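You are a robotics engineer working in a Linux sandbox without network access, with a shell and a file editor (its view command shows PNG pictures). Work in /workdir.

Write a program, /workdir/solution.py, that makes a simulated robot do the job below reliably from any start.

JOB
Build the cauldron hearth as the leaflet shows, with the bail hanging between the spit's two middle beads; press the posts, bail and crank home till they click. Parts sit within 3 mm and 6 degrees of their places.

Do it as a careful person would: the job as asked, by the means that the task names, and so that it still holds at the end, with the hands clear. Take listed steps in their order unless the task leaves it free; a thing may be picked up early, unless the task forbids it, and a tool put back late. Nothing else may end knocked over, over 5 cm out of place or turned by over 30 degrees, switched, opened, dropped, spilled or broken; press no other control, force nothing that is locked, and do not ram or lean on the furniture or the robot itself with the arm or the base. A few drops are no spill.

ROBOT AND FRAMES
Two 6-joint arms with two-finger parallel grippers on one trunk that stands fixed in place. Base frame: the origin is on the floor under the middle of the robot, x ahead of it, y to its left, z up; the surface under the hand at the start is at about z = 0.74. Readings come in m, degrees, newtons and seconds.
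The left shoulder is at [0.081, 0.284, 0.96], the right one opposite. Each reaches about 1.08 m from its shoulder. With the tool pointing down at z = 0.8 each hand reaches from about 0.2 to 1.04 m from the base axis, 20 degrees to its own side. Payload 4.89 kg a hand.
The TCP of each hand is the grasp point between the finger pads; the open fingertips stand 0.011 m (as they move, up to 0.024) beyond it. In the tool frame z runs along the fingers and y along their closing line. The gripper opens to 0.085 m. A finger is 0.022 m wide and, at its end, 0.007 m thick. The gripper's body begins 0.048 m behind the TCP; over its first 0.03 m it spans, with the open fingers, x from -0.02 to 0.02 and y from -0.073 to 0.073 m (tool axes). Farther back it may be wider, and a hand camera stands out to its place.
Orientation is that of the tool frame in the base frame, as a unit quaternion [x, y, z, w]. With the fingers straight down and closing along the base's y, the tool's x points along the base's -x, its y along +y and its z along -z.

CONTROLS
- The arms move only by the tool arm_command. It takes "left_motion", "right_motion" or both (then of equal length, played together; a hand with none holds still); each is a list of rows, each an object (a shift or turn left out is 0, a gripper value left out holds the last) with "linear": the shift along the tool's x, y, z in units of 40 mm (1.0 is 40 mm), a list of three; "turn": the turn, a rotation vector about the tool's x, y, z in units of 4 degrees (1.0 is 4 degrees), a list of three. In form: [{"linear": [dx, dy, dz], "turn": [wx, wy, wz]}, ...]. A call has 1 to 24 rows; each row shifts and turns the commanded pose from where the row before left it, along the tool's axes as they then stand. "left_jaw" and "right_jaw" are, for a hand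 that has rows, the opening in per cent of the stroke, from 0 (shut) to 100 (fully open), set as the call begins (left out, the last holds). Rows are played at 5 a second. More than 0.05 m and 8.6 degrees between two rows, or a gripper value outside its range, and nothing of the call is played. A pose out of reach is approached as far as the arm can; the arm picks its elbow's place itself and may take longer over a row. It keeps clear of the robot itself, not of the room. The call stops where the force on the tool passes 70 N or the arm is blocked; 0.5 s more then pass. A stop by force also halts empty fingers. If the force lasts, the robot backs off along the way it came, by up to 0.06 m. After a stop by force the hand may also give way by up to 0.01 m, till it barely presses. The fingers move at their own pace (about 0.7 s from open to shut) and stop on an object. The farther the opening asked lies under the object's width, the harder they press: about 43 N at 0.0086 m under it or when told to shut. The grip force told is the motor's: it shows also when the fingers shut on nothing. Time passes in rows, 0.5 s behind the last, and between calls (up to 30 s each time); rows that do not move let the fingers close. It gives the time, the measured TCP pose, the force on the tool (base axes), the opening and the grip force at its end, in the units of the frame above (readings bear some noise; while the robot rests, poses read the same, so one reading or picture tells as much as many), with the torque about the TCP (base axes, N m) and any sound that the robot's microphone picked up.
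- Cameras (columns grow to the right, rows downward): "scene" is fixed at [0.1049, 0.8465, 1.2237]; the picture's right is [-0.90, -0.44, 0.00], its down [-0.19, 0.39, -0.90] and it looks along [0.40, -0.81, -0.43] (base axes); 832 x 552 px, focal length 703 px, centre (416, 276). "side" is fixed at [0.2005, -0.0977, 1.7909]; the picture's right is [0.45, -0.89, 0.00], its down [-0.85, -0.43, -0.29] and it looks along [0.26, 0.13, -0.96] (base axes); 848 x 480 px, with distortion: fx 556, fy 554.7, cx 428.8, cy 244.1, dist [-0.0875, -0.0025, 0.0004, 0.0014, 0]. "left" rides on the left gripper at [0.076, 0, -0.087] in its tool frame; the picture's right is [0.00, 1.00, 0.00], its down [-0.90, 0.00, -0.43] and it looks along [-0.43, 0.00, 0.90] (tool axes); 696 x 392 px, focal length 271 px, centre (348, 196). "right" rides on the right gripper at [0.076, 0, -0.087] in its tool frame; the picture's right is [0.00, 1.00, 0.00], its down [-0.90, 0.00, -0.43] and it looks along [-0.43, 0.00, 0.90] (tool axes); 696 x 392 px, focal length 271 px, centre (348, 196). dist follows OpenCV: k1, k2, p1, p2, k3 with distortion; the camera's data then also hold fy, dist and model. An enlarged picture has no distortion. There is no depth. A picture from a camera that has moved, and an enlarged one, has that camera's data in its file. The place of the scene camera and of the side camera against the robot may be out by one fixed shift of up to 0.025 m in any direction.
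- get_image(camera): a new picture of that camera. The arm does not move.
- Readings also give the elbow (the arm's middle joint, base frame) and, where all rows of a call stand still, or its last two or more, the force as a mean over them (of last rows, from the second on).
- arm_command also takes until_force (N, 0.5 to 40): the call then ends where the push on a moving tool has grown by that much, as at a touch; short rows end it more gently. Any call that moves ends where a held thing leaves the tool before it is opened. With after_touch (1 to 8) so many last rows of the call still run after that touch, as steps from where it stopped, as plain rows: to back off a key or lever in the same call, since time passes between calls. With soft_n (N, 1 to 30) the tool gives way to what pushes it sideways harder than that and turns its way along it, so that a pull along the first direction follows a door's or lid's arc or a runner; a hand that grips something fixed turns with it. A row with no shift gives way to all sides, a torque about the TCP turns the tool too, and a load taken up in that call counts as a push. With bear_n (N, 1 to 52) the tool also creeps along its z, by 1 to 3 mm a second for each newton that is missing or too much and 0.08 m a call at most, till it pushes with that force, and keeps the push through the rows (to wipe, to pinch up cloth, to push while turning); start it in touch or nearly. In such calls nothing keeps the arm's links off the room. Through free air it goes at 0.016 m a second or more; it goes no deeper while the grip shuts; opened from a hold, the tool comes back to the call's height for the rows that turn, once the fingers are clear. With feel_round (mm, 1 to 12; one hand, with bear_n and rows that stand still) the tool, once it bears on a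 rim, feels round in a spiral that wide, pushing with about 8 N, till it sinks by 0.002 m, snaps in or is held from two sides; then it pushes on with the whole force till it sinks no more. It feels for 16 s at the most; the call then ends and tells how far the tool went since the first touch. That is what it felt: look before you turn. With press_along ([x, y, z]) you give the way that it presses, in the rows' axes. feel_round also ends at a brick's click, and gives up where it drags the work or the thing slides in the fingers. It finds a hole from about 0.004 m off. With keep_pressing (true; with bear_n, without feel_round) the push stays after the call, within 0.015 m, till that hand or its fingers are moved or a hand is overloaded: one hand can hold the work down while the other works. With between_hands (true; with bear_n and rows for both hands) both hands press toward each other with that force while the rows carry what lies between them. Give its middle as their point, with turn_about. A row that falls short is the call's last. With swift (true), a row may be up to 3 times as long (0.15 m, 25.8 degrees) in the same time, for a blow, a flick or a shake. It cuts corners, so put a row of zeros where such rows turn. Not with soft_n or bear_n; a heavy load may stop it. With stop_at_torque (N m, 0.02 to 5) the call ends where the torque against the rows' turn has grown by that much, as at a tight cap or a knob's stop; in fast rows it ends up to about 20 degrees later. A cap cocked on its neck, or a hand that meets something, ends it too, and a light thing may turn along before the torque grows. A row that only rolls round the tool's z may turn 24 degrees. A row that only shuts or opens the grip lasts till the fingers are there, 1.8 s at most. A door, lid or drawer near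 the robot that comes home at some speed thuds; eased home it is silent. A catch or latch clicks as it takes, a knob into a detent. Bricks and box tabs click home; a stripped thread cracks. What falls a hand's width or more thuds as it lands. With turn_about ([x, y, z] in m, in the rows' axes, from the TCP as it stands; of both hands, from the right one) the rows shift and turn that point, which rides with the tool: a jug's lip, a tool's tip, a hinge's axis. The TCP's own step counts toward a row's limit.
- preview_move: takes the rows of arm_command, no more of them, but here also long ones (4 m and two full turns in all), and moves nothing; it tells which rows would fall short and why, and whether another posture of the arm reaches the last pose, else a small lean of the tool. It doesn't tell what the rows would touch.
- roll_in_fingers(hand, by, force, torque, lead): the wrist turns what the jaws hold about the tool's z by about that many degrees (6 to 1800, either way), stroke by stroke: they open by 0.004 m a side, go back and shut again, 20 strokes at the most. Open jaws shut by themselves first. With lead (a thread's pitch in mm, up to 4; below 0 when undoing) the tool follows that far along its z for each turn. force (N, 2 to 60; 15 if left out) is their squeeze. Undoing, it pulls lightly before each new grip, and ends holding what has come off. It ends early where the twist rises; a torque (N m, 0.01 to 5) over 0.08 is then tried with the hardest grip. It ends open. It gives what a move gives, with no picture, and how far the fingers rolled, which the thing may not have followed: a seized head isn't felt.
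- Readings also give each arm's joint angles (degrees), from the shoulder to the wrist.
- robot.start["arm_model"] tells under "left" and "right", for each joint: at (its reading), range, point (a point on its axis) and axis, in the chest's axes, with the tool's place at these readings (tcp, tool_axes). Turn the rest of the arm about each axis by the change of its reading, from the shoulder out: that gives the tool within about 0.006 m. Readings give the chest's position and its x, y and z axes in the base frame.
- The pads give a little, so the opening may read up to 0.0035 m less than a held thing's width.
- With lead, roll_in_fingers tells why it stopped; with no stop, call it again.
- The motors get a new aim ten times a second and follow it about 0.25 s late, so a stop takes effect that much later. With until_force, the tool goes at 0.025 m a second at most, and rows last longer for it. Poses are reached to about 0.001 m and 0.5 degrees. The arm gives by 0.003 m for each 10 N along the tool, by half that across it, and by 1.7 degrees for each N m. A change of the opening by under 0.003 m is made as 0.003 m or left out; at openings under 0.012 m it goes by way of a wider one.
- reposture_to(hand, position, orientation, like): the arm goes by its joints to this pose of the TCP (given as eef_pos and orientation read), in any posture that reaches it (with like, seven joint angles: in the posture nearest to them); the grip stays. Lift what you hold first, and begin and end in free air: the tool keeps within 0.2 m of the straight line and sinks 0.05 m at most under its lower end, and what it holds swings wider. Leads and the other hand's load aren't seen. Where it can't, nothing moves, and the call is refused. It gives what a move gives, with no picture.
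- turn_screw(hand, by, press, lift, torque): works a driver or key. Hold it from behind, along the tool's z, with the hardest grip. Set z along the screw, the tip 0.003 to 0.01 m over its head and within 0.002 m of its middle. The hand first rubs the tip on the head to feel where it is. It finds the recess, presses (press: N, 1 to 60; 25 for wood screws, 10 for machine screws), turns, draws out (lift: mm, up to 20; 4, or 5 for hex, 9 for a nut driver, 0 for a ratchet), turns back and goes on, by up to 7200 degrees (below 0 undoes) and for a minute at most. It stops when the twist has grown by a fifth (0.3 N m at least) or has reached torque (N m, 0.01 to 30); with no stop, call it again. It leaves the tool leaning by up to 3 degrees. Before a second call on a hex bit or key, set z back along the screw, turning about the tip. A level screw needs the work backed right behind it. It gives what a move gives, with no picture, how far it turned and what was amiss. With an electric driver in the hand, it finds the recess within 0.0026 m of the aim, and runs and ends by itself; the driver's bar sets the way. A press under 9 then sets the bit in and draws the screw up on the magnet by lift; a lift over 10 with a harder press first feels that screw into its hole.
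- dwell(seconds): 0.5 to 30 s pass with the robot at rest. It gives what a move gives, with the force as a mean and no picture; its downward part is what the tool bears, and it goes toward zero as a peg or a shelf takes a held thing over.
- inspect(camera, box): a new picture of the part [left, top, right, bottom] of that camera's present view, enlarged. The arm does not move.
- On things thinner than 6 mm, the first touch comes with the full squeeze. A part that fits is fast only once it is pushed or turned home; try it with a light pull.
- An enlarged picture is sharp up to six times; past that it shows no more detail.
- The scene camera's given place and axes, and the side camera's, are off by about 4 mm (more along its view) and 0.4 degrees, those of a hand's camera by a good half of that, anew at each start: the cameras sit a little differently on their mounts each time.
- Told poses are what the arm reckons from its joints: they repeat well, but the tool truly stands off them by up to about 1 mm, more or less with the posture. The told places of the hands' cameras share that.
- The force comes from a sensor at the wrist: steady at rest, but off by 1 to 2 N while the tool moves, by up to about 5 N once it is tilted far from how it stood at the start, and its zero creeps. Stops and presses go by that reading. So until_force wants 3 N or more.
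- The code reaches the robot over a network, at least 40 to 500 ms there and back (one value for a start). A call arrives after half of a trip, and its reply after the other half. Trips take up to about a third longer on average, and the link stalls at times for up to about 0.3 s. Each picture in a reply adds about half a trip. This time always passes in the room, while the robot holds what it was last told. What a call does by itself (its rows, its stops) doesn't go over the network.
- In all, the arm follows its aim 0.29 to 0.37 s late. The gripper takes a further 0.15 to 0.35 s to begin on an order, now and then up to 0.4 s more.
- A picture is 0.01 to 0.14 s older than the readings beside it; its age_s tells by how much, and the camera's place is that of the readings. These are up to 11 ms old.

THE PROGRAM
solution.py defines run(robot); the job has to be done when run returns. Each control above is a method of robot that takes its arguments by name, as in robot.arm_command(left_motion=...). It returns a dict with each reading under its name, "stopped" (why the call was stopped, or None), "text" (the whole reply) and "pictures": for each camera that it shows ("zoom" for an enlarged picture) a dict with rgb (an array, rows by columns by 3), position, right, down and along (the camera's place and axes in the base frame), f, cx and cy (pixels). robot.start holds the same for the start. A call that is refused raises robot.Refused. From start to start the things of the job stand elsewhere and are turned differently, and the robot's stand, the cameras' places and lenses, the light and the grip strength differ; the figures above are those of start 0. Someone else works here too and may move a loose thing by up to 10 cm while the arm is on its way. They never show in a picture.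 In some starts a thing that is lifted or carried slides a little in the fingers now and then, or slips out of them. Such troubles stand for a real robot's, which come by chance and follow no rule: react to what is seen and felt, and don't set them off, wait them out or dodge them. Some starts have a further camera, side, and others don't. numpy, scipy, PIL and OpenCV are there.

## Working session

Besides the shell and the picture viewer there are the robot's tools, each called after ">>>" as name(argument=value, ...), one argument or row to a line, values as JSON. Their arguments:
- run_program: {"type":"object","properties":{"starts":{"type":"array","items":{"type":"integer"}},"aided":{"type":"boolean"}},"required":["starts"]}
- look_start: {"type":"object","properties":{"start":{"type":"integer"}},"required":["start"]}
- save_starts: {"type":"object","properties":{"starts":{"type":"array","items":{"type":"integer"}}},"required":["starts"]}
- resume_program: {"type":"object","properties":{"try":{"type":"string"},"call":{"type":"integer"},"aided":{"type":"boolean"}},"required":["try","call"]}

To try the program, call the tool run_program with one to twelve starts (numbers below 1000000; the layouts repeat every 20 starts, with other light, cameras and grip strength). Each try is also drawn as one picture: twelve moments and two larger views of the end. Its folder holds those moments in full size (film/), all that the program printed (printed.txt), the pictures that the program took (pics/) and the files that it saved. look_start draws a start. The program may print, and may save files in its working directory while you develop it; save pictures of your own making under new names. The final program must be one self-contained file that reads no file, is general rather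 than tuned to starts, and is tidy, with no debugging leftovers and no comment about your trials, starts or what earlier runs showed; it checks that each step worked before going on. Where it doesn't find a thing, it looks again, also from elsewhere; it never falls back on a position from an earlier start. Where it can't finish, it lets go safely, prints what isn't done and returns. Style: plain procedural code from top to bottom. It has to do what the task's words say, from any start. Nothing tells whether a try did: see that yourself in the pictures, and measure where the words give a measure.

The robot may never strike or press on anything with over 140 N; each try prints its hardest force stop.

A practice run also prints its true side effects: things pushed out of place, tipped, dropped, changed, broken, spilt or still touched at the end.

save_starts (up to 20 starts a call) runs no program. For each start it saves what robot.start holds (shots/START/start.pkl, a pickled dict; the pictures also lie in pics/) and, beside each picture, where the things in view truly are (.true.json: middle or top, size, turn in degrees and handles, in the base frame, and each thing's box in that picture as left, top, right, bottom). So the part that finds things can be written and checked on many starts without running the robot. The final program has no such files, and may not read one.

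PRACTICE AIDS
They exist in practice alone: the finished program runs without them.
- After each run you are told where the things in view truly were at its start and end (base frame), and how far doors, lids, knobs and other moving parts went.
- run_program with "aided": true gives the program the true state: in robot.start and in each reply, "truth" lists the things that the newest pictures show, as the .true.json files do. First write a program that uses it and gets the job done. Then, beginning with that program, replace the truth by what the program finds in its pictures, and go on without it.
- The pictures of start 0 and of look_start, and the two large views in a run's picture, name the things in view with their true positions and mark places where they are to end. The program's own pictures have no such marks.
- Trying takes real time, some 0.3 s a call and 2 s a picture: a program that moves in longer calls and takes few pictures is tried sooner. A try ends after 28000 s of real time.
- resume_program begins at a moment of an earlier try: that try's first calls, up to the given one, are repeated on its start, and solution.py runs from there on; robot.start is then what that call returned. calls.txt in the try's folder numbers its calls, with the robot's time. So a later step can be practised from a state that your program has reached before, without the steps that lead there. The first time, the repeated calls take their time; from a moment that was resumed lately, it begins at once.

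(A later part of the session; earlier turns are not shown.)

```bash
cd /workdir/dev/src; cat 85_spit.py 90_main.py ../devlog.py
```

```text
# ---------------------------------------------------------------- the spit and what goes on it

AXLE = frame([0, 0, 0.13165], -Y, Z)
TIP, BUTT, EYE = 108 * MM, -84 * MM, 73.5 * MM
# In mm: where along a hub it is gripped, its width, how far the fingers reach past its axis, and its length.
HUBS = {'big gear': (14.5, 10.8, 8, 10), 'little gear': (14.5, 10.4, 8, 10), 'crank': (11, 14, 5, 14)}


def named(name):
    return next(thing for thing in THINGS if thing['name'] == name)


def stand():
    """The base with its posts."""
    return [ROOM['base']] + [thing for thing in THINGS if thing['name'] == 'post']


def crossing(spit, cauldron):
    """Where along the spit it passes through the bail, or None if it doesn't."""
    T = inv(cauldron['pose']) @ spit['pose']
    z = -T[1, 3] / (T[1, 2] or 1e-9)
    x, _, height = apply(T, [0, 0, z])
    return z if BUTT < z < TIP and abs(x) < 0.032 and abs(height - EYE) < 0.03 else None


def way_off(hand):
    """The poses by which a load comes free: straight up, or out of the bail for a spit that has fallen in it."""
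    spit, grip = named('spit'), hand['grip']
    cauldron = named('full cauldron') if hand['load'] is spit else None
    z = crossing(spit, cauldron) if cauldron and not cauldron['on'] else None
    for swing in () if z is None else (0, 20, -20, 40, -40):
        end = BUTT - 0.025 if inv(grip)[2, 3] > z else TIP + 0.025
        along = turn(Z, swing)[:3, :3] @ (spit['pose'][:3, 2] * [1, 1, 0])
        level = frame(apply(cauldron['pose'], [0, 0, EYE]), along, spit['pose'][:3, 0])
        inside, outside = (level @ shift(0, 0, -s) @ inv(grip) for s in (z, end))
        poses, around = between(inside, outside, 0.008), obstacles([spit, cauldron])
        if reachable(hand, poses) and all(min(clearance(T, hand_boxes(hand['width'], 0), around)) > 2 * MM for T in poses):
            return between(hand['aim'], inside, 0.005, 3) + poses
    return line(hand, at(0, 0, 35) @ hand['aim'], 0.008)


def threading(hand, grip, pose):
    """The spit's pose in the frame of a cauldron at this pose, once the hand has put it through the bail. None if it can't."""
    boxes, around = hand_boxes(3.3 * MM, 0), obstacles([named('spit'), named('full cauldron')])
    load, ways = apply(grip, KINDS['spit']['cloud']), []
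    for side in (1, -1):
        goal = frame([0, 0, EYE], side * Y, Z)
        tools = [pose @ goal @ at(0, 0, z) @ inv(grip) for z in range(0, 106, 15)]
        if min(min(clearance(T, boxes, around, load)) for T in tools) > (3.5 if hand['load'] else 5) * MM:
            joints = [joints_for(hand, T, spare=3 if hand['load'] else 6) for T in tools]
            if all(j is not None for j in joints):
                ways.append((abs(joints[0][5] - hand['joints'][5]), side, goal))
    return min(ways)[2] if ways else None


def make_room(cauldron, grips):
    """Of these hands, each with its grip on the spit, gives one that can thread it. Moves the cauldron if none can."""
    for hand, grip in grips:
        if angle(cauldron['pose'][:3, 2], Z) < 5 and threading(hand, grip, cauldron['pose']) is not None:
            return hand
    for hand, grip in grips:
        places = [P for P in free_places(cauldron, Z, 0) if threading(hand, grip, P) is not None]
        if places:
            put_down(take(cauldron, places, [free for free in HANDS.values() if not free['load']]), places)
            return hand
    raise Trouble('there is no room to put the spit through the bail')


def hook(hand, cauldron):
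    """Puts the held spit through the bail and lifts the cauldron with it."""
    hosts = [cauldron]
    make_room(cauldron, [(hand, hand['grip'])])
    park(other(hand))
    goal = threading(hand, hand['grip'], cauldron['pose'])
    if goal is None:
        raise Trouble('the cauldron does not stand handy for the spit')
    travel(hand, at(0, 0, 35) @ cauldron['pose'] @ goal @ inv(hand['grip']))
    T = measure(hand, hosts, cloud_of(cauldron)) @ goal
    outside = T @ at(0, 0, 100) @ inv(hand['grip'])
    travel(hand, outside)
    try:
        carry(hand, line(hand, T @ inv(hand['grip']), 0.008))
        T = measure(hand, hosts, cloud_of(cauldron)) @ goal @ inv(hand['grip'])
        settle(hand, T)
        carry(hand, line(hand, at(0, 0, 15.6) @ T, 0.002))
        cauldron['on'] = hand['load']
        carry(hand, line(hand, at(0, 0, 22) @ T, 0.002))
        seen = measure(hand, hosts, cloud_of(cauldron))
        if abs((inv(hand['pose'] @ hand['grip']) @ seen @ at(0, 0, 93))[2, 3]) > 3.5 * MM:
            raise Trouble('the bail does not hang between the middle beads')
    except Trouble:
        sweep(hand, line(hand, raised(hand['aim'], outside[2, 3]), 0.003))
        sweep(hand, line(hand, outside, 0.008))
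        move_thing(cauldron, laid(cauldron['kind'], cauldron['pose']))
        cauldron['on'] = None
        raise
    carry(hand, line(hand, at(0, 0, 40) @ T, 0.003))


def hang(spit, cauldron):
    """Lays the spit in the forks with the cauldron on it, and sees that both sit right."""
    base, hands = ROOM['base'], list(HANDS.values())
    goals, idle = [base['pose'] @ AXLE], not any(hand['load'] for hand in hands)
    THINGS[:] = beside(THINGS, *family(cauldron)[1:])
    cauldron.update(name='full cauldron', kind=KINDS['full cauldron'])
    threaded = crossing(spit, cauldron) is not None
    if idle and threaded and cauldron['pose'][2, 3] > base['pose'][2, 3] + 0.035:
        cauldron['on'] = spit
    if idle and not threaded:
        plans = sorted(filter(None, (plan_grip(spit, goals, [hand]) for hand in hands)), key=lambda plan: plan['cost'])
        hands = [make_room(cauldron, [(plan['hand'], inv(plan['tool'])) for plan in plans])] if plans else hands
    hand = take(spit, goals, hands)
    if not cauldron['on']:
        hook(hand, cauldron)
    T = line_up(hand, stand(), AXLE, 0.016 * Z)
    touch(hand, at(0, 0, 0.5) @ T, 3, MM)
    log('down', tw(T, hand['pose']), DEV['text'])
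    let_go(hand, base, base['pose'] @ AXLE, 0.045 * Z)
    hanging = [base['pose'] @ at(0, 0, 42.5) @ spin for spin in alike('full cauldron')]
    move_thing(cauldron, min(hanging, key=lambda P: length(twist_between(P, cauldron['pose']))))
    for thing in (cauldron, spit):
        error = misplacement(hand, thing, stand())
        if error is None or length(error[:3]) > 3 * MM or thing is cauldron and length(error[3:]) > np.radians(6):
            spit['on'] = cauldron['on'] = None
            raise Trouble(f'the {thing["name"]} is not in its place')


def push_along(hand, thing, distance, click):
    """Pushes a part so far along the spit or till it clicks, while the other hand holds the spit just behind a bead.

    Gives how far the hand went.
    """
    holder, spit = other(hand), named('spit')['pose']
    out = spit[:3, 2]
    T = shift(-distance * out) @ hand['pose']
    behind = frame(apply(spit, [0, 0, -0.027]), 0.84 * out - Z, -out) @ shift(0, 0, 7 * MM - fingertip(3 * MM))
    travel(holder, at(0, 0, 40) @ behind, loosened(0))
    if not touch(holder, behind, 6, 4 * MM):
        set_jaw(holder, 0)
    if not 1.8 * MM < holder['width'] < 8 * MM:
        raise Trouble('the spit cannot be held')
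    move_both(hand, hand['aim'], holder['aim'])
    start, stay, rest = hand['pose'], holder['pose'], hand['force']
    way = -out * np.sign(distance)
    STATE['clicked'] = False
    for _ in range(40):
        error, drift = (T - hand['pose'])[:3, 3], (stay - holder['pose'])[:3, 3]
        gap, force = (error - drift) @ way, (rest - hand['force']) @ way
        log('  push', round(gap / MM, 1), np.round((error - (error @ out) * out) / MM, 1), np.round(drift / MM, 1), round(force, 1), STATE['clicked'])
        if gap < 0.4 * MM or force > 52 or click and STATE['clicked']:
            break
        step = 0.6 * (error - (error @ out) * out) + min(gap, 2 * MM) * way
        move_both(hand, shift(step) @ hand['aim'], shift(0.6 * drift) @ holder['aim'])
    move_both(hand, shift((hand['pose'] - hand['aim'])[:3, 3]) @ hand['aim'], stay)
    thing['home'] = STATE['clicked'] or force > 52
    set_jaw(holder, loosened(0))
    sweep(holder, line(holder, at(0, 0, 40) @ holder['aim']))
    park(holder)
    return abs(short_of(hand, start, out))


def start_on(hand, thing, goal, click):
    """Brings a part to the tip of the spit, threads it and pushes it on."""
    base, spit = ROOM['base'], named('spit')
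    hosts = stand() + [spit] + [part for part in THINGS if part['on'] is spit and part['name'] in HUBS]
    axle, out, way = inv(base['pose']) @ spit['pose'], spit['pose'][:3, 2], TIP - goal[2, 3]
    goals = [axle @ goal @ turn(Z, a) for a in (range(-45, 46, 15) if click else range(0, 360, 15))]
    take(thing, [base['pose'] @ goal for goal in goals], [hand])
    goal = goals[choose(hand, [base['pose'] @ goal for goal in goals])]
    T = line_up(hand, hosts, goal, (way + 2 * MM) * out)
    outside = hand['aim']
    carry(hand, line(hand, shift((way - 6 * MM) * out) @ T, MM))
    thing.update(on=spit, home=False)
    short = (inv(measure(hand, hosts, round_about(thing['pose'])) @ goal) @ hand['pose'] @ hand['grip'])[2, 3]
    log('threaded', round((way - short) / MM, 1))
    if short > way - 3 * MM or push_along(hand, thing, short + 4 * MM * click, click) < 1.5 * MM:
        sweep(hand, line(hand, shift(0.01 * out) @ outside, 2 * MM))
        thing['on'] = None
        raise Trouble(f'the {thing["name"]} does not go onto the spit')
    let_go(hand, spit, base['pose'] @ goal, 0.04 * (-hand['aim'][:3, 2] if click else out))


def grip_hub(hand, thing):
    """Grips a part that is on the spit by its hub: a gear from above, the crank along its arm."""
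    (along, width, depth, _), pose = np.multiply(HUBS[thing['name']], MM), thing['pose']
    ways = [(pose @ turn(Z, a))[:3, 0] for a in (0, 20, -20)] if thing['name'] == 'crank' else [-Z]
    tools = [frame(apply(pose, [0, 0, along]), way, side * pose[:3, 2]) @ shift(0, 0, depth - fingertip(width))
             for way in ways for side in (1, -1)]
    k = best_of(hand, [(T, -0.045 * T[:3, 2]) for T in tools], hand_boxes(width, 8 * MM), obstacles([thing, named('spit')]))[1]
    if k is None:
        raise Trouble(f'the hub of the {thing["name"]} is out of reach')
    travel(hand, tools[k] @ at(0, 0, -45), width + 8 * MM)
    if not touch(hand, tools[k], 5, 4 * MM):
        set_jaw(hand, 0)
    log('hub', hand['width'], hand['force'])
    if abs(hand['width'] - width) > 2 * MM:
        raise Trouble(f'the hub of the {thing["name"]} cannot be gripped')
    hand.update(load=thing, grip=inv(tools[k]) @ pose, gripping=hand['width'], origin=(thing['kind'], pose))


def push_from_behind(hand, thing, short, click):
    """Sets the fingers astride the spit behind a part's hub, and pushes it on with their sides."""
    pose, width = thing['pose'], 6 * MM
    place = apply(pose, [0, 0, HUBS[thing['name']][3] * MM + 14 * MM]) + (fingertip(width) - 5 * MM) * Z
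    tools = [frame(place, -Z, side * pose[:3, 2]) for side in (1, -1)]
    k = best_of(hand, [(T, 0.045 * Z) for T in tools], hand_boxes(width, 0), obstacles([thing, named('spit')]))[1]
    if k is None:
        raise Trouble(f'the hub of the {thing["name"]} is out of reach')
    travel(hand, at(0, 0, 45) @ tools[k], width)
    if touch(hand, tools[k], 4, 3 * MM):
        raise Trouble(f'the fingers do not come behind the {thing["name"]}')
    push_along(hand, thing, short + 3 * MM + 7 * MM * click, click)
    sweep(hand, line(hand, tools[k]) + between(tools[k], at(0, 0, 45) @ tools[k]))


def look_down(hand):
    """Goes above the spit's long end and finds the base, and how far the spit has shifted along the forks."""
    base, spit = ROOM['base'], named('spit')
    travel(hand, at(0, 0, 65) @ base['pose'] @ shift(apply(AXLE, [0, 0, 0.085])) @ DOWN, 0.07)
    move_thing(spit, base['pose'] @ AXLE)
    error = misplacement(hand, spit, stand())
    if error is None or length(error[:3]) > 4 * MM:
        raise Trouble('the spit does not lie in the forks')
    move_thing(spit, spit['pose'] @ shift(0, 0, error[:3] @ spit['pose'][:3, 2]))


def slide_on(name, seat, click=False):
    """Pushes a part onto the spit, to so many mm from its middle. One that clicks is the crank: its arm is to hang down."""
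    hand, spit, thing = HANDS['right'], named('spit'), named(name)
    goal = at(0, 0, seat) @ turn(Z, 180)
    if not thing['on']:
        start_on(hand, thing, goal, click)
    changes = [turn(Z, a) for a in range(20, 360, 20)] if click else [at(0, 0, z) for z in (-5, 5, 10, 15, 20, 25)]
    for _ in range(6):
        look_down(hand)
        error = misplacement(hand, thing, [spit], changes)
        if error is None:
            thing['on'] = None
            raise Trouble(f'the {name} is not on the spit')
        seen = inv(spit['pose'] @ goal) @ nudged(thing['pose'], error)
        short, roll = seen[2, 3], heading(seen[:3, 0]) * click
        thing['pose'] = spit['pose'] @ goal @ shift(0, 0, short) @ turn(Z, roll)
        home = thing['home'] and short < 2.5 * MM if click else -2.5 * MM < short < 1.3 * MM
        log('ON SPIT', name, round(short / MM, 1), round(roll, 1), home)
        if home and abs(roll) < 3:
            return
        if not home and (short > 0 or click) and abs(roll) < 60:
            push_from_behind(hand, thing, short, click)
            continue
        grip_hub(hand, thing)
        if not home and not click:
            push_along(hand, thing, short, click)
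        sweep(hand, [spit['pose'] @ turn(Z, -a) @ inv(spit['pose']) @ hand['aim']
                     for a in np.linspace(0, roll, int(abs(roll) / 4) + 2)])
        let_go(hand, spit, spit['pose'] @ goal, -0.04 * hand['aim'][:3, 2])
    raise Trouble(f'the {name} does not come to its place on the spit')


# ---------------------------------------------------------------- the job

TRIES = 6


def get_clear(hand, keep):
    """Takes a hand out of the way. What it still holds is kept or else put down on the mat."""
    play(hand, [hand['aim']])
    thing = hand['load']
    if thing and slipped(hand):
        for part in family(thing):
            part['on'] = None
        thing['kind'], hand['load'] = hand['origin'][0], None
        move_thing(thing, hand['origin'][1])
    elif thing and thing['on']:
        hand['load'] = None
    if not hand['load']:
        set_jaw(hand, min(STROKE, loosened(hand['width'])))
    if hand['pose'][2, 3] < HIGH - 0.04:
        sweep(hand, line(hand, shift(0.04 * (Z if hand['load'] else way_out(hand['aim']))) @ hand['aim'], 0.008))
    if hand['load'] and not keep:
        check_load(hand)
        set_aside(hand)
    park(hand)


def attempt(step, *details):
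    """Does a step. After a mishap it clears the hands, looks where everything is and tries again."""
    mishap = None
    for tries in range(TRIES):
        try:
            if mishap:
                print(f'Trying again, as {mishap}.')
                for hand in HANDS.values():
                    get_clear(hand, tries < 3 and (isinstance(mishap, Moved) or len(carried(hand)) > 1))
                look_round()
            return step(*details)
        except Trouble as trouble:
            log('TROUBLE', trouble, [l.split(', in ')[1] for l in traceback.format_exc().split('\n') if ', in ' in l and 'File' in l])
            mishap = trouble
    raise mishap


def leaflet():
    """The steps in the leaflet's order: what each is called, the function that does it and its arguments."""
    base, cauldron = ROOM['base'], named('cauldron')
    seats = [('light', base, at(0, 0, -5), 5)]
    seats += [('stone', base, at(*peg), 7) for peg in PEGS['stone']]
    seats += [('headstone', base, at(48, -72) @ turn(Z, 90), 9.5)]
    seats += [(name, base, at(*peg), 7) for name in ('broom', 'pumpkin') for peg in PEGS[name]]
    seats += [('post', base, at(0, y), 9.5, True) for y in (72, -72)]
    seats += [('plug', cauldron, PLUG_SEAT, 35.5), ('bail', cauldron, BAIL_SEAT, 6.5, True)]
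    places = [('big gear', 76), ('little gear', 87), ('crank', 98, True)]
    return ([(seat[0], fit_in, *seat) for seat in seats] + [('spit with the cauldron', hang, named('spit'), cauldron)]
            + [(place[0], slide_on, *place) for place in places])


def run(robot):
    robot = Counted(robot)  # DEV
    connect(robot)
    steps = [('the whole hearth',)]
    try:
        survey()
        steps = leaflet()
        checkpoint('survey')
        while steps:
            log('STEP', steps[0][0])
            attempt(*steps[0][1:])
            steps.pop(0)
            checkpoint(f's{18 - len(steps)}')
        print('The hearth is built.')
    except Trouble as trouble:
        print(f'Stopped, as {trouble}. Not done: {", ".join(step[0] for step in steps)}.')
    for hand in HANDS.values() if 'leaflet' in ROOM and 'base' in ROOM else ():
        try:
            get_clear(hand, False)
        except Trouble as trouble:
            print(f'The {hand["name"]} hand is not clear, as {trouble}.')

import pickle, time, traceback
np.set_printoptions(precision=3, suppress=True, linewidth=220)
DEV = dict(raw=True, n=0, t0=time.time(), file=None, time=0)
def log(*a):
    if DEV['file'] is None: DEV['file'] = open('log.txt', 'w')
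    print(f'[{DEV["time"]:.0f}s c{DEV.get("calls", 0)}]', *a, file=DEV['file'], flush=True)
def text(reply):
    known = ('left_', 'right_', 'chest', 'time_s', 'left joints', 'right joints')
    return ' / '.join(l for l in reply['text'].split('\n') if not l.startswith(known)).replace("the force on the tool changed by as much as was asked; the commanded pose now lies on the row's line, as far along as the tool got", 'touch')
def keep(name, view, **extra):
    pickle.dump(dict(view, lab=None, camera=dict(cast=view['camera'].get('cast'), correction=view['camera']['correction']), **extra), open(name + '.pkl', 'wb'))
    return view
def snap(name, views, bodies):
    ims = []
    if not views: return
    for view in views:
        im = (255 * (view['rgb'][..., ::-1] / 255.) ** 0.75).astype(np.uint8).copy()
        for k, b in enumerate(bodies):
            loc, _ = outline(view, b['form'], b['pose'], [(o['form'], o['pose']) for o in bodies if o is not b], count=300)
            for u, v in project(view, apply(b['pose'], loc))[0]:
                cv2.circle(im, (int(round(u)), int(round(v))), 1, [(255, 0, 0), (255, 0, 255), (0, 160, 0), (255, 255, 0)][k % 4], -1)
        if im.shape[0] != 392: im = cv2.resize(im, None, fx=392 / im.shape[0], fy=392 / im.shape[0], interpolation=cv2.INTER_AREA)
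        ims.append(im)
    DEV['n'] += 1
    tag = f'{DEV["n"]:03d}_{name.replace(" ", "")}'
    cv2.imwrite(tag + '.jpg', np.hstack(ims), [cv2.IMWRITE_JPEG_QUALITY, 88])
    if DEV.get('raw'):
        pickle.dump(dict(views=[dict(v, lab=None, camera=dict(cast=v['camera'].get('cast'))) for v in views], poses=[b['pose'] for b in bodies],
                         hands={n: {k: h[k] for k in ('pose', 'width')} for n, h in HANDS.items()}), open(tag + '.pkl', 'wb'))
class Counted:
    def __init__(self, robot): self.r, self.start, self.Refused = robot, robot.start, robot.Refused
    def __getattr__(self, name):
        def call(**kw):
            reply = getattr(self.r, name)(**kw)
            DEV['text'] = text(reply) if name == 'arm_command' else ''
            DEV['grip'] = (reply.get('left_gripper_force'), reply.get('right_gripper_force'))
            DEV['calls'] = DEV.get('calls', 0) + 1; DEV['time'] = reply.get('time_s', DEV['time'])
            if reply.get('stopped') and 'changed by as much' not in reply['stopped']: log('   STOP', text(reply))
            elif name == 'arm_command' and ('heard' in reply['text'] or 'sound' in reply['text'] or 'click' in reply['text'] or 'thud' in reply['text']): log('   SOUND', text(reply), [k for k in reply if not k.startswith(('left', 'right', 'chest'))])
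            return reply
        return call
def tw(A, B): return np.round(twist_between(A, B) * np.array([1e3] * 3 + [57.3] * 3), 1)
def checkpoint(tag):
    cams = {n: dict(c, first=dict(c['first'], camera=None, lab=None, rgb=c['first']['rgb'].shape)) for n, c in CAMERAS.items()}
    room = dict(ROOM, holders=[np.float32(h) for h in ROOM['holders']])
    with open(f'state_{tag}.pkl', 'wb') as f:
        p = pickle.Pickler(f); p.persistent_id = lambda o: next((n for n, e in all_kinds().items() if e is o), None) if type(o) is dict else None
        p.dump(dict(calls=DEV.get('calls', 0), ROOM=room, THINGS=THINGS, HANDS=HANDS, CAMERAS=cams, clicked=STATE.get('clicked')))
    log('CHECKPOINT', tag)
def restore(blob, robot):
    import base64, zlib
    import io
    u = pickle.Unpickler(io.BytesIO(zlib.decompress(base64.b64decode(blob)))); u.persistent_load = lambda n: all_kinds()[n]
    s = u.load(); STATE['clicked'] = s['clicked']
    STATE['robot'] = robot
    ROOM.update(s['ROOM']); THINGS.extend(s['THINGS']); HANDS.update(s['HANDS']); CAMERAS.update(s['CAMERAS'])
    for c in CAMERAS.values(): c['first'].update(rgb=np.zeros(c['first']['rgb'], np.uint8), camera=c)
    DEV['calls'] = s['calls']
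def all_kinds(): return dict(KINDS, **{n + '_bare': e['bare'] for n, e in KINDS.items() if 'bare' in e})
```

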